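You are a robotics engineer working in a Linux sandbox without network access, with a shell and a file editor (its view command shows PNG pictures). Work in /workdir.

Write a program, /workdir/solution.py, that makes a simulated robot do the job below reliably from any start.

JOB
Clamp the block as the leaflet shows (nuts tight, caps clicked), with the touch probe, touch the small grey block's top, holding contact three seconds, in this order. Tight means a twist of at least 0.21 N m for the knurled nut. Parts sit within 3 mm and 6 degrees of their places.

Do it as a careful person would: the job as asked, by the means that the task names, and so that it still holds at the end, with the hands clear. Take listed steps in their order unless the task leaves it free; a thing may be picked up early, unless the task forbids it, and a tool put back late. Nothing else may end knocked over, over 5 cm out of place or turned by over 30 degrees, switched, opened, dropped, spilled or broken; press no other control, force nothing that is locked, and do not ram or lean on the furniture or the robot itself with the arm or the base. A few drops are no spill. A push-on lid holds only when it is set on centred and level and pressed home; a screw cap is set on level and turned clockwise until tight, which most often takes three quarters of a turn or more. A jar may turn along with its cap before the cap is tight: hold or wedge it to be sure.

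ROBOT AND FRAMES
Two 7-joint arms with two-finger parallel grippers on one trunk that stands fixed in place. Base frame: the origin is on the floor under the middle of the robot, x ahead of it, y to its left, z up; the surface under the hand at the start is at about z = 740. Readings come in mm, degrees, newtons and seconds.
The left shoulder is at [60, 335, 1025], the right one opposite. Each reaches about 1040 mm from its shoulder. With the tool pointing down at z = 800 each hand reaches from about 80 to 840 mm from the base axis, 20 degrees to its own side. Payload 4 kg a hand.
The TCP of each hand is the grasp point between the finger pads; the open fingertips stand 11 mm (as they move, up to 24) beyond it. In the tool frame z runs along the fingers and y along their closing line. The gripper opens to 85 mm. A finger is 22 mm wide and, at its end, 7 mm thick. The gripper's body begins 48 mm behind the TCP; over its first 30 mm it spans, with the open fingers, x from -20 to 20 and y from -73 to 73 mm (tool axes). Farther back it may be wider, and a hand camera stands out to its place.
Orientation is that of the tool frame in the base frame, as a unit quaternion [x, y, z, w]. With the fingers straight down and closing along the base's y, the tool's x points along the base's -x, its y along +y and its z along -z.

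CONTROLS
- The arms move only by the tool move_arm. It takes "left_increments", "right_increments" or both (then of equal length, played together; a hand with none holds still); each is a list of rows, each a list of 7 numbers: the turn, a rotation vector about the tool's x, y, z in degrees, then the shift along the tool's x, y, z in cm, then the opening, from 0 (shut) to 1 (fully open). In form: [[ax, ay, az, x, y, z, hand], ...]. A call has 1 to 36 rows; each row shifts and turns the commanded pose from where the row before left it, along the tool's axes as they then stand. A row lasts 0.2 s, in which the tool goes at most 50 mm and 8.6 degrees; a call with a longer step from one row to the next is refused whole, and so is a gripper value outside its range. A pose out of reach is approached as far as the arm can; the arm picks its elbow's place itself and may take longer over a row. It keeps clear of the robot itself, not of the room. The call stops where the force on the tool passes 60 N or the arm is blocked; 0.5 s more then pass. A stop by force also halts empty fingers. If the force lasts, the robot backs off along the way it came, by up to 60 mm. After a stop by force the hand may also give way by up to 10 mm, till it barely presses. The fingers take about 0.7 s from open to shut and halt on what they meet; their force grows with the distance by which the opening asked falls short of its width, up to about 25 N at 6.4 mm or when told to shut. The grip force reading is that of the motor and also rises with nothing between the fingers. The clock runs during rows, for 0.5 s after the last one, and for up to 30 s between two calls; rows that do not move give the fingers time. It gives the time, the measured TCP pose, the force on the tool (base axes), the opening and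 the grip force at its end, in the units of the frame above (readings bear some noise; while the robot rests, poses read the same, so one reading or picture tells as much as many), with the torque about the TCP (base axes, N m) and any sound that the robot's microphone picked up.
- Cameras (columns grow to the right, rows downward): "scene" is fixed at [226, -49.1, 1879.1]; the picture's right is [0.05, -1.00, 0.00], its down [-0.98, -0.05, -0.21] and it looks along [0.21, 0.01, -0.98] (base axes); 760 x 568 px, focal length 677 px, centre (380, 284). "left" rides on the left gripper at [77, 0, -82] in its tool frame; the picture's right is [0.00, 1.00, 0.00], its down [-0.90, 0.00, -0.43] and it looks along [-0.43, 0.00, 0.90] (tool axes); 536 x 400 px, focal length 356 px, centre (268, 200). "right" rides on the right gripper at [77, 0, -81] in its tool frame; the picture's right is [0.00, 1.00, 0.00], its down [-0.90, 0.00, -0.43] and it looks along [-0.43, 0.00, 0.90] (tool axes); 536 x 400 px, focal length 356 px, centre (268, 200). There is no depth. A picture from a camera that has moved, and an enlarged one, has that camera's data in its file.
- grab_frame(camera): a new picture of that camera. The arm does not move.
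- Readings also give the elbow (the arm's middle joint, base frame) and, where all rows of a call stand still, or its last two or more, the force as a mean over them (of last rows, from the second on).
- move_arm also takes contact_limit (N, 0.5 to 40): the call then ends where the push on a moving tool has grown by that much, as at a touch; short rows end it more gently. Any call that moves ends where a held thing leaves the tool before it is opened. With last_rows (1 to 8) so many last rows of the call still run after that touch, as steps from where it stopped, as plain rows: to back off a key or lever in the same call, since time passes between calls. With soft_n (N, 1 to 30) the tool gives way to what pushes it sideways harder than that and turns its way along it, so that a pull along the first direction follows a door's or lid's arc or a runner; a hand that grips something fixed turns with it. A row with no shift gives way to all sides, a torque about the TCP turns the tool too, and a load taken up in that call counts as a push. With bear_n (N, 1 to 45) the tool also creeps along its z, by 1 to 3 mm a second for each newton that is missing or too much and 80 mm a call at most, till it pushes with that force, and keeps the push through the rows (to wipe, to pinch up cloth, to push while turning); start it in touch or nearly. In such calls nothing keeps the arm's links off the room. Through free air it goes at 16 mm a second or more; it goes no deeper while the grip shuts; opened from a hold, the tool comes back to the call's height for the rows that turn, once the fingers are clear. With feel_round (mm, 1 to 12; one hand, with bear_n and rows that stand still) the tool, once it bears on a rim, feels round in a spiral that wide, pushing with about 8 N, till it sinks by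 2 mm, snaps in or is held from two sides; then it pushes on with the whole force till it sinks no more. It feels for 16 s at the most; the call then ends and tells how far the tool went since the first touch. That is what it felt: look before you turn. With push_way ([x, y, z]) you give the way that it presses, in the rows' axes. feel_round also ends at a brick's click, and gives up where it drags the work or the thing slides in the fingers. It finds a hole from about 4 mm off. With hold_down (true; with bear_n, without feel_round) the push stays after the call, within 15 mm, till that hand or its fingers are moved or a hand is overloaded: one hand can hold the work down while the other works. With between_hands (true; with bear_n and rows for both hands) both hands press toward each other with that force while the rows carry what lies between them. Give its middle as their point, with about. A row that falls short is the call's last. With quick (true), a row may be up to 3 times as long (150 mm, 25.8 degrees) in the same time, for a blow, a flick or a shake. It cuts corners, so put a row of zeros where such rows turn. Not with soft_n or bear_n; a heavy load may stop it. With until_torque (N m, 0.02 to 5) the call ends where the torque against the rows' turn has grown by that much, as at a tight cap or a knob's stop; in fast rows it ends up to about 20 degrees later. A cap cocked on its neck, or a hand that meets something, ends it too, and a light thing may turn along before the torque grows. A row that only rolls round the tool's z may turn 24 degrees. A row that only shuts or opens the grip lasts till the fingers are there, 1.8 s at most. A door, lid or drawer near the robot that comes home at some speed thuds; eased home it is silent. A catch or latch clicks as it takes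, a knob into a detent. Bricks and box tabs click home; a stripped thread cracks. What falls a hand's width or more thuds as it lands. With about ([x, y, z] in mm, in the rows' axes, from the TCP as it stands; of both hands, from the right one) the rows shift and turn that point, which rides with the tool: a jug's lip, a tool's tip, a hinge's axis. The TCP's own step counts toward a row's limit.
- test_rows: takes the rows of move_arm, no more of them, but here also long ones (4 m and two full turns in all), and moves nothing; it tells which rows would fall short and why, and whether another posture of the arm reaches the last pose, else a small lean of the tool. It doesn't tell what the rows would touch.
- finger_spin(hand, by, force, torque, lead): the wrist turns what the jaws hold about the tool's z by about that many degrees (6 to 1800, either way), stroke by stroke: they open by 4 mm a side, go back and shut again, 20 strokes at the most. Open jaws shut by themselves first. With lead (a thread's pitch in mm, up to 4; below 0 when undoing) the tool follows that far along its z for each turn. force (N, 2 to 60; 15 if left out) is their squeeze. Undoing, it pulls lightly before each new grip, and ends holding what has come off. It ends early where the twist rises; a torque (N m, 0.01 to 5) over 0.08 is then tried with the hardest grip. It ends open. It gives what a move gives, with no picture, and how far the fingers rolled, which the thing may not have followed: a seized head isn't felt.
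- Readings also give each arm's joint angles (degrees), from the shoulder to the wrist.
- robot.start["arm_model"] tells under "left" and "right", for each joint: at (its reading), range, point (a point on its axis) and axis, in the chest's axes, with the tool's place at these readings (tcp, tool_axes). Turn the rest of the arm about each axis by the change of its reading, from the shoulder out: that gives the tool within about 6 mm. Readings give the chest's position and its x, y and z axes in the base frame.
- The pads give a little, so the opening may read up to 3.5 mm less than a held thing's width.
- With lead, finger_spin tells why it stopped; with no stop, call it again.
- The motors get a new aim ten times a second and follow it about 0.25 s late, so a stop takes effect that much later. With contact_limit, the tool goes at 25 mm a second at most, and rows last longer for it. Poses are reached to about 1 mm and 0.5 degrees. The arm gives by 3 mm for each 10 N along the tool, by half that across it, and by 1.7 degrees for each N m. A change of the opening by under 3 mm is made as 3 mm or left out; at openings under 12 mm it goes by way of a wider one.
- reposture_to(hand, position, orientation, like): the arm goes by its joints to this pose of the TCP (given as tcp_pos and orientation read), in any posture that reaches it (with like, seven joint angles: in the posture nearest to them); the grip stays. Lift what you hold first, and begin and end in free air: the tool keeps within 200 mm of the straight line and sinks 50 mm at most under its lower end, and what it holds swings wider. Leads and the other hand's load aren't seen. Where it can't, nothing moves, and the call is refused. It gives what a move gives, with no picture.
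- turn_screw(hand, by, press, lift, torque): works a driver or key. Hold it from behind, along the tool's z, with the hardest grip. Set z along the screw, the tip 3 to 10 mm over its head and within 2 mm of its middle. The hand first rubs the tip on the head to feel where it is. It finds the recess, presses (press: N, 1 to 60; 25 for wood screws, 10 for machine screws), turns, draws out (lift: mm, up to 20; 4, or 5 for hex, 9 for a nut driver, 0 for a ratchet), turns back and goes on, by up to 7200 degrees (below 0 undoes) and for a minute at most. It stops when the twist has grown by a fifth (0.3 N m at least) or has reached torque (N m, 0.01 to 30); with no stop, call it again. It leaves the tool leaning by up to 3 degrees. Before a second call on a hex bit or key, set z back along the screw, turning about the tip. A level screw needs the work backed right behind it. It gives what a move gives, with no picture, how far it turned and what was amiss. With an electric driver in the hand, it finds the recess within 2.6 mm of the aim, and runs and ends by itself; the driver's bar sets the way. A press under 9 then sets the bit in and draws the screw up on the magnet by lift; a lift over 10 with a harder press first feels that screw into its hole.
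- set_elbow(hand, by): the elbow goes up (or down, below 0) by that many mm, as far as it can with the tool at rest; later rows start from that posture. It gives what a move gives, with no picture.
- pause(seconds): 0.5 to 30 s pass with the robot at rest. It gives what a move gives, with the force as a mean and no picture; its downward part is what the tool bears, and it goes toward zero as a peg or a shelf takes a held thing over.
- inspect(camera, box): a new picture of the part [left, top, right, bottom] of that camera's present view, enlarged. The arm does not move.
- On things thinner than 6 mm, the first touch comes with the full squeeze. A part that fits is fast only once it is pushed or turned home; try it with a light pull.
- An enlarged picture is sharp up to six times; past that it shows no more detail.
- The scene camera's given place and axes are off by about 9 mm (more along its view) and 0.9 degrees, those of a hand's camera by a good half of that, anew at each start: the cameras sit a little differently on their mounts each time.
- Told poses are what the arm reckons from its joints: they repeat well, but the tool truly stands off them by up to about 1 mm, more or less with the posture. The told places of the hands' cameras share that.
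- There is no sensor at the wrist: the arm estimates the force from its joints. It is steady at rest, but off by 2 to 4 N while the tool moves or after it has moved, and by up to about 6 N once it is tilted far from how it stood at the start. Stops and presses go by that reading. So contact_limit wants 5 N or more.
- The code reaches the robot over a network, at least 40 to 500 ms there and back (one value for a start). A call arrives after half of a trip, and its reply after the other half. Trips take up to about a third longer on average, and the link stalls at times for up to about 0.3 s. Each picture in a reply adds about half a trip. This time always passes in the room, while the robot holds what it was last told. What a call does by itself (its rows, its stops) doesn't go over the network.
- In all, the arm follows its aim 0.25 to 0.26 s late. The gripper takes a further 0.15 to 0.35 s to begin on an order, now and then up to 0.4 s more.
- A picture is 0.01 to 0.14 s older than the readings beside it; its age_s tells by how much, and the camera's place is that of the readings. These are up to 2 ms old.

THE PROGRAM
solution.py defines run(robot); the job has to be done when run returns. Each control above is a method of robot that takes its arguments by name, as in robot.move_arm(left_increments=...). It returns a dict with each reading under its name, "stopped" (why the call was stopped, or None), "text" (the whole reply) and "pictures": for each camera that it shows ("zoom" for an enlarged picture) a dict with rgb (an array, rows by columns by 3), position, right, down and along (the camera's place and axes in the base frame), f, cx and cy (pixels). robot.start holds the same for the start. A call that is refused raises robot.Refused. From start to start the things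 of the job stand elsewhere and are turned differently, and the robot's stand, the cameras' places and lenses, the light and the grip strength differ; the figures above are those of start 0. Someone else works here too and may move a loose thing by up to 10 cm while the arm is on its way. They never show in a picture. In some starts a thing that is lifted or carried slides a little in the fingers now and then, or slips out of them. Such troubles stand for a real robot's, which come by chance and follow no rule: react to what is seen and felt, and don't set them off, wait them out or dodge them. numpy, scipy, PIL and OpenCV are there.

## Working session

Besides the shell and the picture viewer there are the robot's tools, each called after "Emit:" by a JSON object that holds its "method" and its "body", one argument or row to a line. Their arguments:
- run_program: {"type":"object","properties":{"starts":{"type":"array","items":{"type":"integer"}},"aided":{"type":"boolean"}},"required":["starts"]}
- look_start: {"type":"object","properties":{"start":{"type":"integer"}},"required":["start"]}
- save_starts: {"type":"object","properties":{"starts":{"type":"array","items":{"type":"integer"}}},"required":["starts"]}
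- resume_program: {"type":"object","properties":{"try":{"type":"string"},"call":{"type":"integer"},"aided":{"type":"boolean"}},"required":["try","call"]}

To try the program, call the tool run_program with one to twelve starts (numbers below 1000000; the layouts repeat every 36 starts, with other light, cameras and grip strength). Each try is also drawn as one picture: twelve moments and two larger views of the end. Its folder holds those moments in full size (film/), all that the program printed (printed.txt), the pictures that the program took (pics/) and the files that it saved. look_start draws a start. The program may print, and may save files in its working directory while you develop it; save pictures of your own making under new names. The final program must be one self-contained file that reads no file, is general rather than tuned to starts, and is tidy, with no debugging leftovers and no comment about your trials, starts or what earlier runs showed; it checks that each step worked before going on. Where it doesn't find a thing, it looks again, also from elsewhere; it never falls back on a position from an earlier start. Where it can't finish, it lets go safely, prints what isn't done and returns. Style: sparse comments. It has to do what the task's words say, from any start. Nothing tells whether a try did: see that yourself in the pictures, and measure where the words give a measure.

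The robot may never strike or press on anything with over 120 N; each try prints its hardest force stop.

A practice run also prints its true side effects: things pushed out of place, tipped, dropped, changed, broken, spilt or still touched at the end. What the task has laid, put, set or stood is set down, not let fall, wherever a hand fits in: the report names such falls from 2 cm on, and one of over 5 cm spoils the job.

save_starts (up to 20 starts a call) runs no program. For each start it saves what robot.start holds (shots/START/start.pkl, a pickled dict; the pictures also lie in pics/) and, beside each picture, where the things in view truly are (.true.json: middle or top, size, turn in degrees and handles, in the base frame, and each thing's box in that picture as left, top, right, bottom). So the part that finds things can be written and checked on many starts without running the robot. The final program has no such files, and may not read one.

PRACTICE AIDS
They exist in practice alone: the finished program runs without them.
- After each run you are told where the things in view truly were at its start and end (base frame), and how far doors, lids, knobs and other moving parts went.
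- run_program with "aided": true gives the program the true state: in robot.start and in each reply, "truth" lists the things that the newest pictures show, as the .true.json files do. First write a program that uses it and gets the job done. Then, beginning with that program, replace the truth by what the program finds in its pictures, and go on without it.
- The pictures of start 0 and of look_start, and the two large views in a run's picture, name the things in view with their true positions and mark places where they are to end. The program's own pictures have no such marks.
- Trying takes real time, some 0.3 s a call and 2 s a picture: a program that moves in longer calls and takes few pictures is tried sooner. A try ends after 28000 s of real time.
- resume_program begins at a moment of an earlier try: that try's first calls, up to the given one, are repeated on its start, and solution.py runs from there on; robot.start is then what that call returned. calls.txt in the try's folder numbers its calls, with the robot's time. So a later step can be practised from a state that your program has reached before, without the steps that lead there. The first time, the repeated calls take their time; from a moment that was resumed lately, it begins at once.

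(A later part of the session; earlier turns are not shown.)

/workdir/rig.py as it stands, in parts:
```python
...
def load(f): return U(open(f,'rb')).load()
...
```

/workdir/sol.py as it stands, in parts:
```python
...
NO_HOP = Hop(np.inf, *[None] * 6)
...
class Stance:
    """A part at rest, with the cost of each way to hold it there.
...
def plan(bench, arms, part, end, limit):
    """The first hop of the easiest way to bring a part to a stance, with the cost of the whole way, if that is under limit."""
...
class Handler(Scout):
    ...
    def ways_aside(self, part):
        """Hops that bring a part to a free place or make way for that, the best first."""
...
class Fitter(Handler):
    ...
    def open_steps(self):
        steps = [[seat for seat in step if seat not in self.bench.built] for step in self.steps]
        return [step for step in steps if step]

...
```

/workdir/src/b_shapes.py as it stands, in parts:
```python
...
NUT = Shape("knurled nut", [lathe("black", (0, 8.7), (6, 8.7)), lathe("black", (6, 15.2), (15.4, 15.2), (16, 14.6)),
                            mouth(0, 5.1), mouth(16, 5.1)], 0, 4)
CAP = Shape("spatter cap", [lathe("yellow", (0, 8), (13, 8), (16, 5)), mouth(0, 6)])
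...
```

```bash
cd /workdir && cat src/l_hands.py src/m_job.py
```

```text
# ---------------------------------------------------------------- handling parts

class Handler(Scout):
    """Takes parts up and sets them down."""

    def doubt(self, arm, part, reason):
        """Backs away from a part that is not as it seemed and looks at it anew."""
        self.rise(arm)
        part.failed.append(arm.now[:3, 1])
        self.examine(FAMILY[part.shape], part.middle, part)
        raise Mishap(f"{part.shape.name}: {reason}")

    def sight(self, arm, part):
        """The part as the hand's camera sees it from above."""
        view = arm.look(part.middle, part.shape.radius + 12)
        self.bench.mark_furniture(view)
        others = self.bench.around(part.middle, 60, [part])
        seen = refine(part, [view], others, slack=(5, 5, 0, 0, 0, 5 if part.shape.turns or part.tilt > 10 else 0))
        judge(seen, [Witness(view, part.shape, seen.middle, 2)], others)
        note("sight", seen, seen.middle - part.middle, show=([view], [seen], part.middle, part.shape.radius + 10))  #dev
        if np.linalg.norm(seen.middle - part.middle) > 4 or seen.match < FAIR_MATCH[part.shape]:
            if len(part.failed) < 2:
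                self.doubt(arm, part, "not where it was")
            return part
        return seen

    def grasp(self, hop):
        arm, part, grip = hop.arm, hop.start, hop.grip
        self.travel(arm, hop.pick.tool, hop.pick.opening)
        seen = self.sight(arm, part)
        ideal = seen.pose @ inverse(part.pose) @ hop.pick.tool
        tool = shifted(ideal, hop.pick.rise * Z)
        over = max(seen.corners[:, 2].max() - apply(tool, finger_points(grip.width))[:, 2].min(), 0)
        up = Z - tool[2, 1] * tool[:3, 1]
        self.go(arm, shifted(tool, (over + 6) * up / up[2]), step=25, rest=1)
        stopped = arm.glide(shifted(tool, -1.2 * (part.shape is WASHER) * Z), step=4, contact_limit=9)
        note("down", stopped, arm.now[:3, 3] - tool[:3, 3], arm.force)  #dev
        if stopped and arm.now[2, 3] > tool[2, 3] + 1.5:
            self.doubt(arm, part, "the fingers met something")
        arm.glide(gap=0)
        note("shut", arm.gap, grip.width, arm.now[:3, 3] - tool[:3, 3], arm.force)  #dev
        if not (grip.width - 4 if grip.firm else EMPTY_GAP) < arm.gap < grip.width + 2:
            arm.glide(gap=hop.pick.opening)
            self.doubt(arm, part, "the fingers did not close on it")
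        self.bench.parts.remove(part)
        arm.load = Thing(part.shape, shifted(inverse(ideal) @ seen.pose, apply(inverse(arm.now), ideal[:3, 3]) * (1, 0, 1)))

    def pick(self, hop):
        note("hop", hop)  #dev
        self.grasp(hop)
        self.go(hop.arm, shifted(hop.arm.aim, 20 * Z), step=6)

    def check_load(self, arm):
        """Measures how the part sits between the pads, where it may have slid or swung; False if it cannot be made out."""
        shape, axes = arm.load.shape, arm.now[:3, :3]
        held = Thing(shape, arm.now @ arm.load.pose)
        view = arm.look(held.middle, shape.radius + 14)
        fine, rough = (Witness(view, shape, held.middle, 25, step, shaded=True) for step in (0, 1.5))

        def likeliest_pose(poses):
            return max(poses, key=lambda where: rough.verdict(where, ())[0])
        where = likeliest_pose(held.pose @ pose(rot=turn(Z, roll)) for roll in range(0, 180 if shape is PROBE else 1, 10))
        seen = judge(refine(Thing(shape, where), [view], slack=(1.5, 0.4, 0.7, 0.3, 1.0, 0.3), axes=axes), [fine])
        pads = apply(arm.now, (fingertip(arm.gap) - 6) * Z)
        where = likeliest_pose(pose(pads + axes @ (x, 0, z), turn(axes[:, 1], lean)) @ shifted(where, -pads) for x, z, lean in
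                               itertools.product(range(-12, 13, 2), range(-4, 15, 2), (0, -8, 8, -18, 18, -30, 30)))
        slid = judge(refine(Thing(shape, where), [view], slack=(2, 0.4, 4, 0.3, 5, 0.3), axes=axes), [fine])
        best = slid if slid.score > seen.score + 0.15 * abs(seen.score) else seen
        note("load", round(seen.match, 2), round(slid.match, 2), (best.middle - held.middle) @ axes, to_rotvec(best.pose[:3, :3] @ held.pose[:3, :3].T) @ axes, arm.gap, show=([view], [best], held.middle, held.shape.radius + 12))  #dev
        if best.match < FAIR_MATCH[shape]:
            return False
        if shape is PROBE:
            best.pose[:3, :3] = swing(held.pose[:3, 2], best.pose[:3, 2]) @ held.pose[:3, :3]
        arm.load = Thing(shape, inverse(arm.now) @ best.pose)
        if apart(best.pose, held.pose)[1] > 15:
            raise Mishap(f"{shape.name}: has swung in the fingers")
        return True

    def let_go(self, arm, opening):
        arm.load = None
        arm.glide(gap=opening)
        self.go(arm, shifted(arm.aim, 15 * Z), step=6)
        self.rise(arm)

    def set_down(self, hop):
        """Puts the load on the bench, and enters it among the parts as it then lies."""
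        arm, part = hop.arm, Thing(hop.start.shape, goal(hop))
        self.travel(arm, hop.place.tool)
        known = hop.grip.firm and self.check_load(arm)
        tool = part.pose @ inverse(arm.load.pose) if known else hop.place.tool
        tool = shifted(tool, max(hop.place.tool[2, 3] + hop.place.rise - tool[2, 3], -0.8) * Z)
        self.go(arm, shifted(tool, (10 if known else 30) * Z), step=25, rest=1)
        stopped = arm.glide(tool, step=1.5, contact_limit=6)
        note("set down", stopped, arm.now[:3, 3] - tool[:3, 3], arm.force)  #dev
        early = stopped and arm.now[2, 3] > tool[2, 3] + 3
        self.bench.parts.append(part)
        self.let_go(arm, hop.place.opening)
        if not known or early or part.tilt > 10 or hop.place.rise > 2:
            self.examine(FAMILY[part.shape], part.middle, part)

    def drop_off(self, arm):
        """Sets down what the hand still holds, at a free place, as it is held."""
        held = Thing(arm.load.shape, arm.now @ arm.load.pose)
        grip = Grip(inverse(arm.load.pose), round(arm.gap), firm=False)
        holds = [rest.hold(arm, 0) for rest in rests_as_held(self.bench, [arm], held, [grip])]
        place = min(holds, key=lambda hold: hold.cost)
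        if place.cost == np.inf:
            spot = self.bench.free_spots(held)[0]
            tool = resting(held.shape, spot, held.pose[:3, :3]).pose @ grip.tool
            rise = max(BENCH_Z + 1 - apply(tool, hand_points(arm, grip.width))[:, 2].min(), 0)
            place = Hold(0, tool, grip.width + 10, rise)
        self.set_down(Hop(0, arm, grip, held, Hold(0, arm.now, 0, 0), None, place))

    def recover(self):
        """Leaves the hand at work empty and in free air, whatever went before."""
        arm = self.busy
        if arm and arm.load:
            load, arm.load = arm.load, None
            arm.glide(gap=0)
            if arm.gap > EMPTY_GAP:
                arm.load = load
            else:
                self.stale = True
        if arm:
            self.rise(arm)
        if arm and arm.load:
            self.drop_off(arm)

    def move(self, hop):
        self.pick(hop)
        self.set_down(hop)

    def covers(self, part):
        """The loose parts that lie over a part."""
        grid = Grid(part.middle[:2] - 80, part.middle[:2] + 80, 1.0)
        return [other for other in self.bench.around(part.middle, part.shape.radius, [part]) if other in self.bench.parts
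                and other.middle[2] > part.middle[2] and Relief([other], grid).widened(-1.5).under(part) < -3]

    def hop_aside(self, part, but=()):
        """The best hop to a free place of the bench, upright if that can be."""
        start = Stance(part, self.bench, self.arms, [part, *but])
        hops = [best_hop(start, rest) for rest in rests(self.bench, self.arms, part)]
        return cheapest(hop._replace(cost=hop.cost + 5 * (hop.end.tilt > 10)) for hop in hops if hop.arm)

    def pinch_aside(self, part):
        ways = list(pinches(part))
        if not ways:
            return NO_HOP
        start = Stance(part, self.bench, self.arms, [part], ways=(ways, part.pose[None]))
        return cheapest(best_hop(start, rest) for rest in rests_as_held(self.bench, self.arms, part, ways))

    def ways_aside(self, part):
        """Hops that bring a part to a free place or make way for that, the best first."""
        for cover in self.covers(part):
            yield from self.ways_aside(cover)
        if self.covers(part):
            return
        yield self.hop_aside(part)
        near = [other for other in self.bench.around(part.middle, 50, [part]) if other in self.bench.parts and not self.covers(other)]
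        near.sort(key=lambda other: other.distance(part.middle))
        if near and self.hop_aside(part, near).arm:
            yield from map(self.hop_aside, near)
        yield self.pinch_aside(part)
        yield from map(self.hop_aside, near)
        yield from map(self.pinch_aside, near)

    def put_aside(self, parts):
        """One move toward having one of the parts on a free place of the bench."""
        for part in parts:
            for hop in self.ways_aside(part):
                if hop.arm:
                    return self.move(hop)
        self.examine(FAMILY[parts[0].shape], parts[0].middle, parts[0])
        raise Mishap(f"{parts[0].shape.name}: no grip fits")

    def loose(self, shape):
        """The loose parts of a shape; looks for them if none is known."""
        if not any(part.shape is shape for part in self.bench.parts):
            self.search()
        parts = [part for part in self.bench.parts if part.shape is shape]
        if not parts:
            raise Mishap(f"{shape.name}: not found")
        return parts

    def last_hop(self, parts, end, **options):
        """The hop that brings one of the parts to end; where it takes more than one, makes the first and returns None."""
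        hop = NO_HOP
        for part in sorted((part for part in parts if not self.covers(part)), key=lambda part: part.tilt):
            other = plan(self.bench, self.arms, part, Stance(end, self.bench, self.arms, [part], **options), hop.cost)
            hop = cheapest([hop, other._replace(cost=other.cost + 2 * (other.arm is not self.busy))])
        if hop.end is end:
            return hop
        if hop.arm:
            self.move(hop)
        else:
            self.put_aside(parts)
        return None


# ---------------------------------------------------------------- the job

THREAD_PITCH = 1.25
THREAD_LENGTH = 7.0
NUT_TORQUE = 0.35
CAP_BORE = 9.8
TOUCH_FORCE = 6.0
TOUCH_SECONDS = 4.0
DROPS = {PIN: 8.0, POST: 8.0, WASHER: 6.0}


class Seat(Thing):
    """Where a part goes; it has lead mm to travel after it meets the hole, the stud or the pins."""

    def __init__(self, shape, plate, place, lead, yaw=0):
        super().__init__(shape, plate @ pose(place, turn(Z, yaw)))
        self.lead, self.tried = lead, False

    def takes(self, part):
        """Whether a part is in this seat or has begun to go in."""
        off = part.middle - self.middle
        return (part.shape is self.shape and np.linalg.norm(off[:2]) < 2.2 and -2.5 < off[2] < self.lead - 2
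                and turned(self.shape, part.pose, self.pose) < (3.5 if self.shape.turns else 10))

    def holds(self, part):
        return self.takes(part) and part.middle[2] < self.middle[2] + 1.8


def leaflet(plate):
    """The leaflet's steps, each with its seats."""
    def on_studs(shape, z):
        return [Seat(shape, plate, (0, 2 * PITCH * way, z), STUD_HEIGHT - z, -90 * way) for way in (1, -1)]
    base = COPPER.height + 6
    washer = base + STRAP.height
    return [[Seat(PIN, plate, (x, y, -STEM_LENGTH), STEM_LENGTH) for x in (PITCH, -PITCH) for y in (PITCH, -PITCH)],
            on_studs(BUSH, 0),
            [Seat(COPPER, plate, (0, 0, 0), PIN.height - STEM_LENGTH, 90)],
            [Seat(BLOCK, plate, (0, 0, COPPER.height), PIN.height - STEM_LENGTH - COPPER.height, 90)],
            [Seat(POST, plate, (0, 3 * PITCH * way, -STEM_LENGTH), STEM_LENGTH) for way in (1, -1)],
            on_studs(STRAP, base), on_studs(WASHER, washer), on_studs(NUT, washer + WASHER.height),
            on_studs(CAP, STUD_HEIGHT - CAP_BORE)]


class Fitter(Handler):
    """Builds the fixture and probes the block."""

    def __init__(self, robot):
        super().__init__(robot)
        self.touched, self.probe_home = False, None

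    @cached_property
    def steps(self):
        return leaflet(self.bench.plate)

    def open_steps(self):
        steps = [[seat for seat in step if seat not in self.bench.built] for step in self.steps]
        return [step for step in steps if step]

    def in_the_way(self, seat):
        """Loose parts on the plate that must go before this seat is filled; pins and bushes may wait for their turn."""
        found = []
        for part in self.bench.parts:
            corners = apply(inverse(self.bench.plate), part.corners)
            on_plate = np.any((np.abs(corners[:, :2]) < (88, 123)).all(1))
            waits = part.shape in (PIN, BUSH) and np.linalg.norm((part.middle - seat.middle)[:2]) > 14 + part.shape.radius
            if on_plate and not waits:
                found.append(part)
        return sorted(found, key=lambda part: part.shape is seat.shape)

    def align(self, hop):
        """Brings the load over its seat; gives the tool pose that would seat it."""
        arm, seat = hop.arm, hop.end
        self.go(arm, shifted(goal(hop) @ inverse(arm.load.pose), (seat.lead + 20) * Z), step=25, rest=1)
        self.check_load(arm)
        view = arm.look()
        note("built", [(thing.shape.name[-4:], round(float(judge(Thing(thing.shape, thing.pose), [Witness(view, thing.shape, thing.middle, 2)], self.bench.around(thing.middle, 60, [thing])).match), 2)) for thing in self.bench.built])  #dev
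        strike([view], self.bench.around(seat.middle, 200, self.bench.furniture[:1]) + [Thing(seat.shape, arm.now @ arm.load.pose)])
        error = plate_error(view, self.bench.plate)
        note("plate error", error)  #dev
        return shifted(goal(hop), 0 if error is None else error) @ inverse(arm.load.pose)

    def feed(self, arm, tool, lead, rise):
        """Lowers the load to rise mm over its seat, or till it is stopped; tells how far short it is."""
        for height, step, limit in ((lead - 4, 1.4, 7), (rise + 3, 3, 9), (rise or -1.5, 1, 7)):
            if tool[2, 3] + height < arm.aim[2, 3]:
                stopped = arm.glide(shifted(tool, height * Z), step=step, contact_limit=limit)
                note("feed", stopped, arm.now[:3, 3] - tool[:3, 3], arm.force)  #dev
                if stopped:
                    break
        return arm.now[2, 3] - tool[2, 3] - rise

    def insert(self, hop):
        """Puts the load into its seat, by feel if it catches; gives the tool pose at which it is home."""
        arm, seat = hop.arm, hop.end
        play = {NUT: THREAD_LENGTH, CAP: 2}.get(seat.shape, 0) + 2.5
        for attempt in range(3):
            tool = self.align(hop)
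            rise = max(hop.place.tool[2, 3] + hop.place.rise - tool[2, 3], 0) * (hop.place.rise > 0)
            self.go(arm, shifted(tool, (seat.lead + 5) * Z), step=6, rest=1)
            short = self.feed(arm, tool, seat.lead, rise)
            if short > play and attempt:
                arm.glide(rest=4, bear_n=10, feel_round=3, push_way=(-Z @ arm.now[:3, :3]).tolist())
                note("felt", arm.now[:3, 3] - tool[:3, 3], arm.force, arm.reply["text"].splitlines()[-3:])  #dev
                tool = shifted(tool, (arm.now - tool)[:3, 3] * (1, 1, 0))
                short = self.feed(arm, tool, seat.lead, rise)
            if short < play:
                return tool
        raise Mishap(f"{seat.shape.name}: does not go in")

    def tighten(self, arm, tool):
        """Runs the nut down till the twist is reached."""
        for _ in range(6):
            stopped = arm.call("finger_spin", by=1800, lead=THREAD_PITCH, torque=NUT_TORQUE)
            note("spin", arm.now[:3, 3] - tool[:3, 3], arm.gap, arm.force, arm.torque, stopped, arm.reply["text"].splitlines()[-4:])  #dev
            arm.load, arm.opening = None, arm.gap
            if "torque asked" in (stopped or ""):
                return True
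            self.go(arm, pose(tool[:3, 3] + 2 * Z, arm.aim[:3, :3]), step=2)
        return False

    def click(self, arm):
        """Presses the cap harder and harder till it is heard to snap on."""
        for force in (12, 20, 28):
            if "snap" not in arm.heard:
                arm.glide(rest=8, bear_n=force)
                note("press", arm.now[:3, 3], arm.force)  #dev
        return "snap" in arm.heard

    def finish(self, hop, tool):
        """Fastens a nut or a cap, lets go and looks whether the part sits right."""
        arm, seat = hop.arm, hop.end
        fast = self.tighten(arm, tool) if seat.shape is NUT else seat.shape is not CAP or self.click(arm) or seat.tried
        seat.tried = True
        self.let_go(arm, max(hop.place.opening, arm.gap))
        view = arm.look(seat.middle, seat.shape.radius + 12)
        others = self.bench.around(seat.middle, 60)
        seen = refine(seat, [view], others, slack=(0.6, 0.6, 3, 0, 0, 3))
        judge(seen, [Witness(view, seat.shape, seen.middle, 2)], others)
        note("confirm", seen, seen.middle - seat.middle, fast, show=([view], [seen], seat.middle, seat.shape.radius + 10))  #dev
        if not (fast and seen.match > FAIR_MATCH[seat.shape] and seat.holds(seen)):
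            seen = self.examine(FAMILY[seat.shape], seat.middle, seat)
            if not (fast and seen and seat.holds(seen)):
                raise Mishap(f"{seat.shape.name}: not home")
            self.bench.parts.remove(seen)
        self.bench.built.append(seat)

    def settle(self, seat, part):
        """Finishes a part that is found on its stud or in its hole."""
        if seat.holds(part) and seat.shape not in (NUT, CAP):
            self.bench.parts.remove(part)
            self.bench.built.append(seat)
            return
        stance = Stance(seat, self.bench, self.arms, [part], plumb=True)
        hop = best_hop(stance, stance)
        if not hop.arm:
            self.put_aside([part])
            return
        off = part.middle - seat.middle
        self.grasp(hop._replace(start=part, pick=hop.pick._replace(tool=shifted(hop.pick.tool, off))))
        tool = shifted(hop.arm.now, -off[2] * Z)
        hop.arm.heard = ""
        if self.feed(hop.arm, tool, seat.lead, 0) > 2.5 and seat.shape not in (NUT, CAP):
            raise Mishap(f"{seat.shape.name}: stuck")
        self.finish(hop, tool)

    def fill(self, seat):
        """One move toward filling an empty seat."""
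        found = self.in_the_way(seat)
        if len(found) > 1 or found and found[0].shape is not seat.shape:
            self.put_aside(found[:1])
            return
        hop = self.last_hop(found or self.loose(seat.shape), seat, drop=DROPS.get(seat.shape, 1.0),
                            plumb=seat.shape in (BUSH, WASHER, NUT, CAP))
        if hop:
            self.pick(hop)
            self.travel(hop.arm, hop.place.tool)
            hop.arm.heard = ""
            self.finish(hop, self.insert(hop))

    def build(self):
        """One move toward the leaflet's next step; True once all are done."""
        for step in self.open_steps()[:1]:
            begun = [(seat, part) for seat in step for part in self.bench.parts if seat.takes(part)]
            if begun:
                self.settle(*begun[0])
            elif any(part.shape is step[0].shape for part in self.bench.parts):
                self.fill(step[0])
            else:
                self.loose(step[0].shape)
        return not self.open_steps()

    def hold_contact(self, arm, tool):
        """Lowers the probe's tip onto the block and keeps it there; False if the contact did not last."""
        if arm.glide(shifted(tool, 6 * Z), step=2, contact_limit=8):
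            return False
        free = arm.bearing(1.0)
        stopped = arm.glide(shifted(tool, -5 * Z), step=1, contact_limit=6)
        note("touch", stopped, arm.now[:3, 3] - tool[:3, 3], free, arm.force)  #dev
        if abs(arm.now[2, 3] - tool[2, 3]) > 4:
            return False
        for _ in range(8):
            if arm.bearing(0.5) > free + TOUCH_FORCE:
                forces = [arm.bearing(TOUCH_SECONDS / 4) for _ in range(4)]
                note("held", arm.now[:3, 3] - tool[:3, 3], free, forces, show=([arm.look()], [Thing(PROBE, arm.now @ arm.load.pose)], None, 0))  #dev
                return min(forces) > free + 0.6 * TOUCH_FORCE and arm.gap > EMPTY_GAP
            self.go(arm, shifted(arm.aim, -0.6 * Z))
        return False

    def probe(self):
        """One move toward touching the block's top; True once that is done."""
        if self.touched:
            return True
        parts = self.loose(PROBE)
        self.probe_home = self.probe_home or parts[0]
        hop = self.last_hop(parts, Seat(PROBE, self.bench.plate, (0, 0, COPPER.height + BLOCK.height), 5))
        if hop:
            self.pick(hop)
            self.travel(hop.arm, hop.place.tool)
            self.touched = any(self.hold_contact(hop.arm, self.align(hop)) for _ in range(3))
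            self.go(hop.arm, shifted(hop.arm.aim, 15 * Z), step=5)
            self.set_down(hop._replace(place=hop.pick))
        return self.touched

    def put_back(self):
        """One move toward having the probe where it lay; True once it is there."""
        part, home = self.loose(PROBE)[0], self.probe_home
        if np.linalg.norm(part.middle - home.middle) < 25 and angle(part.pose[:3, 2], home.pose[:3, 2]) < 18:
            return True
        hop = self.last_hop([part], home, drop=3.0)
        if hop:
            self.move(hop)
        return False

    def persist(self, action):
        """Repeats an action until it says that it is done, for as long as the work gets on."""
        moves, mishaps, built, last = 0, 0, 0, "no headway"
        while moves < 30 and mishaps < 9:
            try:
                self.recover()
                if self.stale:
                    self.search()
                if action():
                    return
            except (Mishap, ValueError, IndexError) as mishap:
                note("MISHAP", mishap, "" if isinstance(mishap, Mishap) else __import__("traceback").format_exc())  #dev
                mishaps, last = mishaps + 1, mishap
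            moves += 1
            if self.bench and len(self.bench.built) > built:
                moves, mishaps, built = 0, 0, len(self.bench.built)
                checkpoint(self)  #dev
        raise Mishap(last)

    def withdraw(self):
        """Sets down what a hand still holds and takes the hands away from the work."""
        for _ in range(3):
            try:
                self.recover()
                if self.busy:
                    self.park(self.busy)
                return
            except (Mishap, ValueError, IndexError) as mishap:
                print(f"While taking the hands away: {mishap}")

    def not_done(self):
        steps = [f"{len(step)} x {step[0].shape.name}" for step in self.open_steps()] if self.bench else ["the fixture"]
        return steps + ["the touch with the probe"] * (not self.touched) or ["putting the probe back"]


def run(robot):
    fitter = Fitter(robot)
    try:
        for action in (fitter.survey, fitter.build, fitter.probe, fitter.put_back):
            fitter.persist(action)
            checkpoint(fitter)  #dev
    except Mishap as mishap:
        print(f"Not done: {', '.join(fitter.not_done())} ({mishap})")
    fitter.withdraw()
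```

```bash
cd /workdir && cat src/k_scout.py src/h_arm.py
```

```text
# ---------------------------------------------------------------- moving about and looking

STATIONS = [(-70, 70, 400, 0, 5), (-190, 60, 450, 0, 25.5), (0, 0, 280, -75, 25.5), (0, 0, 280, 75, 25.5),
            (0, 0, 280, 0, -12), (70, 40, 400, 0, 0), (180, 110, 410, 0, -10), (180, 330, 410, 0, -10),
            (50, 300, 400, 0, 0), (-70, 300, 400, 0, 10), (-200, 300, 440, 0, 25.5)]
SIGHT_LINES = [turn(Z, yaw) @ turn(Y, lean) @ Z for lean, count in ((36, 12), (18, 6)) for yaw in range(0, 360, 360 // count)]
CLOSE_MATCH = {shape: 0.42 for shape in STOCK} | {BLOCK: 0.24, PROBE: 0.3, COPPER: 0.3, STRAP: 0.32}
FAIR_MATCH = {shape: 0.72 * match for shape, match in CLOSE_MATCH.items()}


def hand_points(arm, gap=None):
    """Points on the hand at some opening, or as it is with its load."""
    points = np.r_[fingers(round(gap or min(arm.gap, 30))).edges[::3, :3], fingers(FULL_GAP).corners[:0 if gap else None], BODY_POINTS]
    return points if gap or not arm.load else np.r_[points, apply(arm.load.pose, arm.load.shape.edges[:, :3])]


class Scout:
    """Both arms, one at work at a time, and what their cameras find."""

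    def __init__(self, robot):
        self.arms = [Arm(robot, side) for side in SIDES]
        self.busy, self.bench, self.stale = None, None, False
        self.rounds, self.duds = 0, []

    def detour(self):
        """A shift that makes each round of the bench look from other places."""
        self.rounds += 1
        return 45 * (self.rounds > 1) * turn(Z, 137 * self.rounds) @ X

    def sky(self):
        """The lowest height for a hand on its way."""
        centre = np.array([550.0, 0, 0])
        sky = self.bench.relief(centre, 800, 8.0).widened(12) if self.bench else Relief([], Grid((0, 0), (1, 1), 1.0))
        sky.heights = np.maximum(sky.heights + 8, TRAVEL_Z)
        return sky

    def airway(self, arm, target):
        """Poses from over the hand to over target that keep above everything."""
        start, sky, points = arm.aim, self.sky(), hand_points(arm)
        first, last = arm.angles(), arm.chain.angles(target)[0]
        shares = np.linspace(0, 1, 2 + int(max(apart(start, target)[0] / 42, np.abs(last - first).max() / 7.5)))
        tools = np.array([pose(blend(start, target, share)[:3, 3], rot)
                          for share, rot in zip(shares, arm.chain.turning(first, last, shares))])
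        ways = []
        for pull in (0, 100, 200):
            way = tools.copy()
            way[:, 0, 3] -= pull * np.sin(np.pi * shares)
            heights = way[:, 2, 3] - np.minimum(sky.above(placed(way, points)), 0)
            way[:, 2, 3] = heights
            way[1:-1, 2, 3] = ndimage.maximum_filter1d(heights, 3)[1:-1]
            ways.append((pull / 2 + way[:, 2, 3].max() + 100 * np.sum(arm.chain.angles(way)[:, 2] < 8), way))
        return min(ways, key=lambda entry: entry[0])[1]

    def rise(self, arm):
        """Straight up to where the hand is free."""
        lack = -self.sky().above(apply(arm.aim, hand_points(arm)))
        if lack > 3:
            self.go(arm, shifted(arm.aim, lack * Z), step=25)

    def go(self, arm, *targets, **options):
        stopped = arm.glide(*targets, **options)
        if stopped:
            raise Mishap(f"the {arm.side} arm was stopped: {stopped}")

    def travel(self, arm, target, gap=None):
        """To target if that is in free air, else to over it."""
        if self.busy not in (None, arm):
            self.park(self.busy)
        self.busy = arm
        self.rise(arm)
        way = self.airway(arm, target)
        self.go(arm, *way[1:], step=49, degrees=8.5, gap=gap, rest=1)
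        if not arm.on_track():
            note("off track", arm.side, arm.missed, arm.reply["text"].splitlines()[-3:], arm.reply[arm.side + "_joint angles"], arm.chain.joints(way[-1]))  #dev
            self.go(arm, way[-1], rest=1)
        if not arm.on_track():
            self.go(arm, shifted(arm.aim, 60 * Z))
            arm.reposture(shifted(way[-1], 60 * Z))
            self.go(arm, way[-1], rest=1)

    def parking(self, arm):
        return looking(np.array([400, 480 * arm.sign, BENCH_Z]), 420, 0, 20)

    def park(self, arm):
        self.travel(arm, self.parking(arm))
        self.busy = None

    def tour(self, arm, centre):
        """Views of this arm's half of the bench."""
        views = []
        for x, y, distance, yaw, lean in STATIONS:
            tools = [looking(centre + (x - back, arm.sign * (y + back), 0), distance, arm.sign * yaw, lean) for back in (0, 20, 40, 60, 80)]
            for tool in [tool for tool, strain in zip(tools, arm.chain.strain(tools)) if strain < np.inf][:1]:
                self.travel(arm, tool, FULL_GAP)
                views.append(arm.look())
        return views

    def seek_plate(self, arm, detour):
        for x, y in ((520, 80), (520, -60), (520, 220), (620, 80), (420, 80)):
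            tool = looking(detour + (x, y, BENCH_Z), 420)
            if arm.chain.strain(tool) < np.inf:
                self.travel(arm, tool)
                plate, share = find_plate(arm.look())
                if share > 0.72:
                    return plate
        raise Mishap("the fixture plate was not found")

    def survey(self):
        """Finds the plate, corrects both cameras by its holes and takes in the bench."""
        for arm in self.arms:
            arm.reposture(self.parking(arm))
        detour, views = self.detour(), []
        plate = self.seek_plate(self.arms[0], detour)
        for arm in self.arms:
            own = self.tour(arm, plate[:3, 3] + detour)
            fit = calibrate(own, plate)
            if fit is None:
                raise Mishap(f"the {arm.side} camera does not make out the plate's holes")
            plate = plate if views else shifted(fit[1], (plate[2, 3] - fit[1][2, 3]) * Z)
            arm.fix, arm.shift = fit[0], plate[:3, 3] - fit[1][:3, 3]
            arm.mat = np.median([mat_tone(view.rgb) for view in own], 0)
            views += [arm.adopt(view) for view in own]
        note("plate", plate[:3, 3], heading(plate[:3, 0]), arm.shift)  #dev
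        self.bench = Bench(plate, views)
        note("survey", self.bench.parts, self.bench.furniture[3:4] + self.bench.furniture[12:])  #dev
        self.follow_leads()
        for part in [part for part in self.bench.parts if part.shape is COPPER and not part.examined]:
            self.examine(FAMILY[COPPER], part.middle, part)
        self.bench.find_clutter(views)
        return True

    def search(self):
        """Looks over the whole bench again, for things that were moved or lost."""
        bench, detour, views = self.bench, self.detour(), []
        for arm in sorted(self.arms, key=lambda arm: arm is not self.busy):
            views += self.tour(arm, bench.plate[:3, 3] + detour)
        for part in list(bench.parts):
            witnesses = [Witness(view, part.shape, part.middle, 2) for view in best_views(views, part.middle, part.shape.radius, 4)]
            if witnesses and judge(part, witnesses, bench.around(part.middle, 60, [part])).match < 0.2:
                note("gone", part)  #dev
                bench.parts.remove(part)
        known, bench.thorough = len(bench.parts), True
        bench.sort_out(views)
        note("leads", bench.parts[known:], [(round(float(l[0]), 2), l[1][0].name[-5:], l[2].round().tolist()) for l in bench.leads[:6]], show=(views, [], bench.plate[:3, 3], 250))  #dev
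        for part in bench.parts[known:]:
            self.examine(FAMILY[part.shape], part.middle, part)
        self.follow_leads()
        bench.find_clutter(views)
        self.stale = False
        note("search", bench.parts, {s.name: bench.lacks(s) for s in STOCK if bench.lacks(s)})  #dev

    def follow_leads(self):
        """Examines the likeliest places for what is missing; those that were in vain before count less."""
        bench = self.bench

        def worth(lead):
            return lead[0] - 0.13 * sum(family == lead[1] and np.linalg.norm((lead[2] - dud)[:2]) < 20 for family, dud in self.duds)
        for _, family in FAMILIES:
            tries = 3 + sum(bench.lacks(shape) for shape in family)
            for point in [lead[2] for lead in sorted(bench.leads, key=worth, reverse=True) if lead[1] == family]:
                if tries and sum(bench.lacks(shape) for shape in family) > 0 and all(part.distance(point) > 4 for part in bench.parts):
                    tries -= 1
                    if not self.examine(family, point):
                        self.duds.append((family, point))

    def vantages(self, point):
        """Tool poses that look at point from several sides, each with its arm, line of sight and worth."""
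        relief, sky, found = self.bench.relief(point, 130, 3.0), self.sky(), []
        spots = point + np.r_[9 * circle(6), [[0, 0, 0]]]
        for line in SIGHT_LINES:
            clear = np.mean(relief.above(spots[:, None] + np.arange(14, 130, 3)[:, None] * line) > 0)
            for arm, yaw, distance in itertools.product(self.arms, (-60, -30, 0, 30, 60), (270, 330)):
                camera = downward(heading(point - arm.chain.shoulder) + yaw) @ MOUNT[:3, :3]
                off = to_rotvec(swing(camera[:, 2], -line))
                rot = from_rotvec(off - unit(off) * min(np.linalg.norm(off), 17)) @ camera
                found.append((arm, pose(point + distance * line, rot) @ inverse(MOUNT), line, 12 * clear - distance / 100 - line[2] * 10))
        tools = np.array([entry[1] for entry in found])
        free = sky.above(placed(tools, np.r_[BODY_POINTS, fingers(FULL_GAP).corners])) >= 0
        strains = {arm: arm.chain.strain(tools) for arm in self.arms}
        return [(arm, tool, line, worth - strains[arm][k] / 2) for k, (arm, tool, line, worth) in enumerate(found)
                if free[k] and strains[arm][k] < np.inf]

    def close_views(self, point, radius, count=3):
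        choices, views = self.vantages(point), []

        def worth(choice):
            arm, tool, line, merit = choice
            distance, rotation = apart(arm.aim, tool)
            unlike = min([angle(line, view.eye - point) for view in views] + [50])
            return merit + unlike / 4 - max(distance / 225, rotation / 40) - 3 * (arm is not self.busy)
        for _ in range(count if choices else 0):
            arm, tool = max(choices, key=worth)[:2]
            self.travel(arm, tool, FULL_GAP)
            views.append(arm.look(point, radius))
        return views

    def examine(self, family, point, known=None):
        """Looks closely at what lies near point and enters it among the parts; None if it is none of the family."""
        bench, large = self.bench, family[0].turns > 0
        if known in bench.parts:
            bench.parts.remove(known)
        stale, self.stale = self.stale, self.stale or known is not None
        views = self.close_views(point, family[0].radius * (1.25 if known else 1.7) if large else 36)
        if not views:
            return None
        for view in views:
            bench.mark_furniture(view)
        thing = bench.fit_large(family[0], views, point, known) if large else bench.fit_any_way(family, views, point)
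        note("examine", point, thing, [round(angle(view.eye - point, Z)) for view in views], show=(views, [thing], point, 80 if large else 32))  #dev
        if thing.match < CLOSE_MATCH[thing.shape] or any(overlap(thing, other) for other in bench.built):
            return None
        rivals = [part for part in bench.parts if overlap(thing, part)]
        if any(rival.examined and rival.match > thing.match for rival in rivals):
            return None
        bench.parts = [part for part in bench.parts if part not in rivals] + [thing]
        thing.examined, self.stale = True, stale
        if known and np.linalg.norm(thing.middle - known.middle) < 3:
            thing.failed = known.failed
        return thing


# ---------------------------------------------------------------- arms

class Mishap(Exception):
    """A step did not go as meant; the work can go on from a new look."""


class Chain:
    """An arm as shoulder, elbow and wrist, with the elbow straight up.

    Its angles are the wrist's bearing, the bends of shoulder and elbow, and the wrist's twist, bend and roll.
    """

    def __init__(self, start, side):
        model = start["arm_model"][side]
        shoulder, elbow, wrist = np.array(model["point"])[[1, 3, 5]]
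        links = np.array([elbow - shoulder, wrist - elbow, model["tcp"] - wrist])
        axes = np.array(model["axis"])
        self.shoulder = apply(pose(start["chest position"], np.array(start["chest axes"]).T), shoulder)
        self.upper, self.fore, self.hand = np.linalg.norm(links, axis=1)
        self.signs = np.sign([axes[0, 2], 1, 1, axes[4] @ links[1], 1, axes[6] @ links[2]])

    def angles(self, tools):
        tools = np.reshape(tools, (-1, 4, 4))
        wrist = tools[:, :3, 3] - self.hand * tools[:, :3, 2] - self.shoulder
        reach, bearing = np.linalg.norm(wrist, axis=1), np.arctan2(wrist[:, 1], wrist[:, 0])
        bend = np.arccos(np.clip((reach ** 2 - self.upper ** 2 - self.fore ** 2) / (2 * self.upper * self.fore), -1, 1))
        lean = np.arccos(wrist[:, 2] / reach) - np.arctan2(self.fore * np.sin(bend), self.upper + self.fore * np.cos(bend))
        rot = Rotation.from_euler("ZY", np.c_[bearing, lean + bend]).inv().as_matrix() @ tools[:, :3, :3]
        return np.degrees(np.c_[bearing, lean, bend, np.arctan2(rot[:, 1, 2], rot[:, 0, 2]),
                                np.arccos(np.clip(rot[:, 2, 2], -1, 1)), np.arctan2(-rot[:, 2, 1], rot[:, 2, 0])])

    def joints(self, tool):
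        return np.insert(self.angles(tool)[0] * self.signs, 2, 0)

    def strain(self, tools):
        """How awkward each pose is for the arm; infinite where it is out of reach."""
        angles, inward = self.angles(tools), -np.sign(self.shoulder[1])
        elbow, twist, bend, roll = np.abs(angles[:, 2:]).T
        across = inward * np.reshape(tools, (-1, 4, 4))[:, 1, 3]
        within = ((inward * angles[:, 0] < 80) & (elbow > 13) & (elbow < 135) & (twist < 115) & (bend > 12) & (bend < 108)
                  & (roll < 152) & (across < 240))
        return np.where(within, 2 * ramp(elbow, 35, 13) + 2 * ramp(bend, 30, 12) + ramp(twist, 45, 115)
                        + (roll / 120) ** 2 + 3 * ramp(across, 80, 240), np.inf)

    @staticmethod
    def turning(first, last, shares):
        """The tool's rotations on the way between two sets of angles."""
        a = first + np.outer(shares, last - first)
        rot = Rotation.from_euler("ZY", np.c_[a[:, 0], a[:, 1] + a[:, 2]], degrees=True)
        return (rot * Rotation.from_euler("ZYZ", a[:, 3:] + [0, 0, 180], degrees=True)).as_matrix()


def waypoints(start, targets, step, degrees):
    path = [start]
    for target in targets:
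        origin = path[-1]
        distance, rotation = apart(origin, target)
        count = max(1, int(np.ceil(max(distance / step, rotation / degrees))))
        path += [blend(origin, target, (i + 1) / count) for i in range(count)]
    return path


def looking(point, distance, yaw=0.0, lean=0.0):
    """The tool pose whose camera sees point from that distance, leaning toward the heading yaw."""
    rot = turn(Z, yaw) @ turn(Y, lean - CAMERA_TILT) @ downward(0) @ MOUNT[:3, :3]
    return pose(point - distance * rot[:, 2], rot) @ inverse(MOUNT)


class Arm:
    """One arm with its hand camera. Its poses are given in the frame that its pictures agree on."""

    def __init__(self, robot, side):
        self.robot, self.side = robot, side
        self.sign = 1 if side == "left" else -1
        self.chain = Chain(robot.start, side)
        self.lens = robot.start["pictures"][side]
        self.fix, self.shift, self.offsets = np.eye(4), np.zeros(3), []
        self.mat = mat_tone(self.lens["rgb"])
        self.read(robot.start)
        self.resync()
        self.opening = min(self.gap, FULL_GAP)
        self.settled, self.missed, self.load, self.heard = True, (0, 0), None, ""

    def read(self, reply):
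        def get(name):
            return np.array(reply[f"{self.side}_{name}"], float)
        self.reply = reply
        self.told = pose(get("tcp_pos"), Rotation.from_quat(get("orientation")).as_matrix())
        self.force, self.torque, self.gap = get("contact_force"), get("ft_torque"), float(get("finger_gap"))

    def send(self, control, **options):
        """Runs a control; returns why it was stopped, or None."""
        try:
            self.read(getattr(self.robot, control)(**options))
        except self.robot.Refused as refusal:
            raise Mishap(f"{control} was refused: {refusal}")
        self.heard += "".join(line for line in self.reply["text"].splitlines() if line.startswith("heard"))
        return self.reply["stopped"]

    def call(self, control, **options):
        """Runs a control that leaves the arm wherever it ends."""
        stopped = self.send(control, hand=self.side, **options)
        self.resync()
        return stopped

    def bearing(self, seconds):
        """The mean upward force on the tool over a time at rest."""
        self.send("pause", seconds=seconds)
        return self.force[2]

    def angles(self):
        """The chain's angles, with the wrist's roll counted as far as it is truly wound."""
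        angles, roll = self.chain.angles(self.aim)[0], self.reply[f"{self.side}_joint angles"][6] * self.chain.signs[5]
        return np.r_[angles[:5], roll + wrap(angles[5] - roll)]

    @property
    def offset(self):
        return self.shift + (np.mean(self.offsets[-30:], 0) if self.offsets else 0)

    @property
    def now(self):
        return shifted(self.told, self.offset)

    @property
    def aim(self):
        return shifted(self.told_aim, self.offset)

    def resync(self):
        self.told_aim = self.told.copy()

    def on_track(self):
        return self.missed[0] < 6 and self.missed[1] < 1.5

    def glide(self, *targets, step=45.0, degrees=8.0, gap=None, rest=0, **options):
        """Moves in straight lines through targets; returns why it was stopped, or None."""
        if gap is not None:
            self.opening = float(np.clip(gap, 0, FULL_GAP))
        path = waypoints(self.aim, targets or [self.aim], step, degrees)
        path += [path[-1]] * rest
        steps = [inverse(a) @ b for a, b in zip(path, path[1:])]
        rows = [[*map(float, to_rotvec(m[:3, :3])), *map(float, m[:3, 3] / 10), self.opening / FULL_GAP] for m in steps]
        self.settled = rest > 0 or not targets
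        for first in range(0, len(rows), 36):
            stopped = self.send("move_arm", **{f"{self.side}_increments": rows[first:first + 36]}, **options)
            self.told_aim = shifted(path[min(first + 36, len(rows))], -self.offset)
            if self.load and (self.gap < EMPTY_GAP or "left the tool" in (stopped or "")):
                self.resync()
                raise Mishap(f"{self.load.shape.name}: slipped out of the hand")
            if stopped:
                self.resync()
                return stopped
        if "bear_n" in options:
            self.resync()
        elif rest and not options:
            self.missed = apart(self.told, self.told_aim)
            self.told_aim = blend(self.told_aim, self.told, 0.7 if self.on_track() else 1.0)
        return None

    def reposture(self, target):
        told = shifted(target, -self.offset)
        self.call("reposture_to", position=told[:3, 3].tolist(), like=self.chain.joints(target).tolist(),
                  orientation=Rotation.from_matrix(told[:3, :3]).as_quat().tolist())
        self.settled = False

    def camera(self):
        """A blank view from the hand's camera, for telling what would be seen where."""
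        told = shifted(self.now, -self.shift) @ MOUNT
        blank = dict(self.lens, position=told[:3, 3], right=told[:3, 0], down=told[:3, 1], along=told[:3, 2])
        return View(blank, self.fix, self.shift)

    def look(self, point=None, radius=0.0):
        """A picture from the hand's camera, enlarged round point if one is given."""
        if not self.settled:
            self.glide()
        if point is None:
            picture = self.robot.grab_frame(camera=self.side)["pictures"][self.side]
        else:
            whole = self.camera()
            half = np.clip(radius * whole.scale(point) / whole.size[1], 1 / 12, 0.5) * whole.size
            middle = np.clip(whole.project(point), half, whole.size - half)
            box = [int(round(v)) for v in (*(middle - half), *(middle + half))]
            picture = self.robot.inspect(camera=self.side, box=box)["pictures"]["zoom"]
        view = View(picture)
        view.gap = self.gap
        self.offsets.append((view.told @ inverse(MOUNT))[:3, 3] - self.told[:3, 3])
        return self.adopt(view)

    def adopt(self, view):
        """Gives a view what is known of this camera, and masks the fingers in it."""
        view.correct(self.fix, self.shift)
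        view.mat = self.mat
        view.free[:] = 1
        strike([view], [Thing(fingers(round(view.gap, 1)), shifted(view.told @ inverse(MOUNT), self.shift))], 3)
        return view
```

```bash
cd /workdir && cat > t30.py <<'EOF'
from rig import *
def first(job,part):
    for hop in job.ways_aside(part):
        if hop.arm: return hop
    return NO_HOP
for run,n in (('017_start40',601),('017_start55',449)):
    job,_=load(f'runs/{run}/c{n}.pkl'); B=job.bench
    print(run,B.parts)
    for p in B.parts:
        if p.shape in (NUT,CAP):
            seat=[s for st in job.open_steps() for s in st if s.shape is p.shape][0]
            t=time.time(); h=plan(B,job.arms,p,Stance(seat,B,job.arms,[p],plumb=True),np.inf); print('%.1fs'%(time.time()-t),p,h)
            if not h.arm:
                t=time.time(); h=first(job,p); print('   aside %.1fs'%(time.time()-t),h)
EOF
python3 t30.py; cat src/b_shapes.py | sed -n 95,190p
```

```text
017_start40 [<probe [410.0, 6.5, 753.6] t88 h64 m0.51>, <cap [639.7, 295.1, 748.1] t0 h-25 m0.61>]
3.9s <cap [639.7, 295.1, 748.1] t0 h-25 m0.61> 28.6 left grip 0 c2.6 <cap [639.7, 295.1, 748.1] t0 h-25 m0.61> (c2.2 yaw0 tilt0 open23 rise0.0) -> <cap [344.3, 79.3, 748.0] t0 h0 m1.00> (c0.8 yaw-45 tilt0 open27 rise0.0)
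017_start55 [<probe [610.3, -358.6, 753.5] t90 h57 m0.54>, <cap [627.7, 115.2, 747.9] t91 h83 m0.67>, <cap [595.1, 316.7, 748.1] t0 h-124 m0.45>, <nut [618.1, 316.9, 754.2] t89 h103 m0.53>]
2.0s <cap [627.7, 115.2, 747.9] t91 h83 m0.67> NO_HOP
   aside 4.1s 21.6 left grip 91 c8.2 <cap [627.7, 115.2, 747.9] t91 h83 m0.67> (c3.4 yaw-90 tilt0 open24 rise0.0) -> <cap [424.7, -9.4, 748.1] t91 h83 m1.00> (c0.0 yaw-30 tilt0 open28 rise0.0)
2.6s <cap [595.1, 316.7, 748.1] t0 h-124 m0.45> NO_HOP
   aside 2.3s 27.0 left grip 105 c4.6 <nut [618.1, 316.9, 754.2] t89 h103 m0.53> (c7.1 yaw-80 tilt21 open37 rise0.7) -> <nut [424.7, -9.4, 755.2] t90 h135 m1.00> (c0.4 yaw-45 tilt14 open42 rise0.0)
2.0s <nut [618.1, 316.9, 754.2] t89 h103 m0.53> 49.9 left grip 105 c4.6 <nut [618.1, 316.9, 754.2] t89 h103 m0.53> (c7.1 yaw-80 tilt21 open37 rise0.7) -> <nut [424.7, -9.4, 755.2] t90 h135 m1.00> (c0.4 yaw-45 tilt14 open42 rise0.0)
        sight = eye - self.edges[:, :3]
        one, other = self.edges[:, 6:9], self.edges[:, 9:12]
        fronts = (np.sum(sight * one, 1) > 0).astype(int) + (np.sum(sight * other, 1) > 0)
        bend = 1 - np.sum(one * other, 1)
        edges = np.c_[self.edges, np.where(fronts == 1, 1, np.minimum(bend, 0.8))]
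        edges = edges[((fronts == 1) | ((fronts == 2) & (bend > 0.2))) & (edges[:, 12] > 0.3)]
        faces = self.faces[np.sum((eye - self.faces[:, :3]) * self.faces[:, 3:6], 1) > 0]
        if len(self.pieces) > 1:
            clear = ~self.blocks(np.r_[edges[:, :3], faces[:, :3]], eye)
            edges, faces = edges[clear[:len(edges)]], faces[clear[len(edges):]]
        return edges, faces

    @lru_cache(maxsize=20000)
    def seen_along(self, direction):
        """As seen_from, for a rounded direction."""
        return self.seen_from(self.middle + 400 * unit(np.array(direction) + [0.01, 0.02, 0.03]))


class Thing:
    """A shape at a pose; match (up to 1) and score tell how well the pictures bear it out.

    failed lists the closing lines with which a hand did not get hold of it.
    """

    def __init__(self, shape, where):
        self.shape, self.pose, self.match, self.score = shape, where, 1.0, 0.0
        self.examined, self.failed = False, []

    @cached_property
    def middle(self):
        return apply(self.pose, self.shape.middle)

    @property
    def corners(self):
        return apply(self.pose, self.shape.corners)

    @property
    def tilt(self):
        return angle(self.pose[:3, 2], Z)

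    def moved(self, by):
        thing = Thing(self.shape, shifted(self.pose, by))
        thing.match, thing.score = self.match, self.score
        return thing

    def distance(self, point):
        return self.shape.distance(apply(inverse(self.pose), point)[None])[0]

    def blocks(self, points, eye):
        back = inverse(self.pose)
        return self.shape.blocks(apply(back, points), apply(back, eye))


BENCH_Z = 740.0
PLATE_THICKNESS = 18.0
PITCH = 35.0
HOLE_RADIUS = 5.3
HOLES = np.array([(i * PITCH, j * PITCH, 0) for i in range(-2, 3) for j in range(-3, 4) if (i, abs(j)) != (0, 2)])
STUD_HEIGHT = 58.0
STEM_LENGTH = 15.0
RACK_HOLES = [(-73, y, 0) for y in (-69, -23, 23, 69)] + [(-27, y, 0) for y in (-69, -23)]
RACK_PEGS = [(21, y, 0) for y in (-69, -23, 23, 69)] + [(-27, y, 0) for y in (23, 69)]

PLATE = Shape("fixture plate", [box("steel", (-90, 90), (-125, 125), (-PLATE_THICKNESS, 0)),
                                box("steel", (-12, 12), (-147, 147), (-PLATE_THICKNESS, -10))], 2, 12)
HOLE = Shape("hole", [lathe("black", (-0.1, HOLE_RADIUS), (0, HOLE_RADIUS), sides=12)])
STUD = Shape("stud", [lathe("steel", (0, 4), (STUD_HEIGHT - 0.9, 4), (STUD_HEIGHT, 3.1), sides=16)], 0, 4)
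RACK = Shape("parts rack", [box("grey", (-88, 88), (-86, 86), (0, 18))]
             + [mouth(18, HOLE_RADIUS, at) for at in RACK_HOLES], 1, 12)
PEG = Shape("peg", [lathe("steel", (0, 3.5), (16, 3.5), sides=8)])
BOSS = Shape("boss", [lathe("steel", (0, 7.5), (7, 7.5), sides=12)])
RAILS = Shape("rail rack", [box("grey", (-72, 72), (-64, 64), (0, 4))]
              + [box("grey", (-68, 68), (y - 3.5, y + 3.5), (4, 12)) for y in (-20, 20)], 2, 10)
HOLDER = Shape("probe holder", [lathe("grey", (0, 30), (6.5, 30)), lathe("grey", (6.5, 19), (54, 19)), mouth(54, 14)], 0, 7)
CAN = Shape("can", [lathe("pale", (0, 28), (96, 28)), mouth(96, 24)], 0, 7)

PIN = Shape("locating pin", [lathe("black", (0, 4), (1.1, 5), (STEM_LENGTH, 5)),
                             lathe("black", (STEM_LENGTH, 8), (35, 8), (41, 6))])
POST = Shape("heel post", [lathe("red", (0, 3.7), (1.3, 5), (STEM_LENGTH, 5)),
                           lathe("red", (STEM_LENGTH, 9), (15.5, 9.5), (26.2, 9.5), (26.7, 9))])
BUSH = Shape("brass bush", [lathe("brass", (0, 8.3), (0.5, 8.8), (10.9, 8.8), (11.4, 8.3)), mouth(0, 5), mouth(11.4, 5)])
WASHER = Shape("washer", [lathe("steel", (0, 10.9), (0.4, 11.3), (3.6, 11.3), (4, 10.9)), mouth(0, 5), mouth(4, 5)])
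NUT = Shape("knurled nut", [lathe("black", (0, 8.7), (6, 8.7)), lathe("black", (6, 15.2), (15.4, 15.2), (16, 14.6)),
                            mouth(0, 5.1), mouth(16, 5.1)], 0, 4)
CAP = Shape("spatter cap", [lathe("yellow", (0, 8), (13, 8), (16, 5)), mouth(0, 6)])
STRAP = Shape("strap clamp", [prism("blue", [(-46, 0), (-46, 11.8), (14, 11.8), (32, 3.8), (32, 0)], (-11, 11)),
                              mouth(0, 4.9), mouth(11.8, 4.9)], 1, 5)
COPPER = Shape("copper plate", [box("copper", (-60, 60), (-26, 26), (0, 6))], 2, 7)
BLOCK = Shape("grey block", [box("grey", (-60, 60), (-25.8, 25.8), (0, 6)), box("grey", (-20, 20), (-10, 10), (6, 40)),
                             box("grey", (-13.4, 13.4), (-7.3, 7.3), (40, 54)), box("grey", (-20, 20), (-10, 10), (54, 62))], 2, 7)
PROBE = Shape("touch probe", [lathe("copper", (0, 1.8), (24.5, 12), (30, 12)), lathe("black", (30, 12.7), (98, 12.7)),
                              box("yellow", (-12.6, 12.6), (-16.6, 16.6), (98, 122.4))], 2, 6)
```

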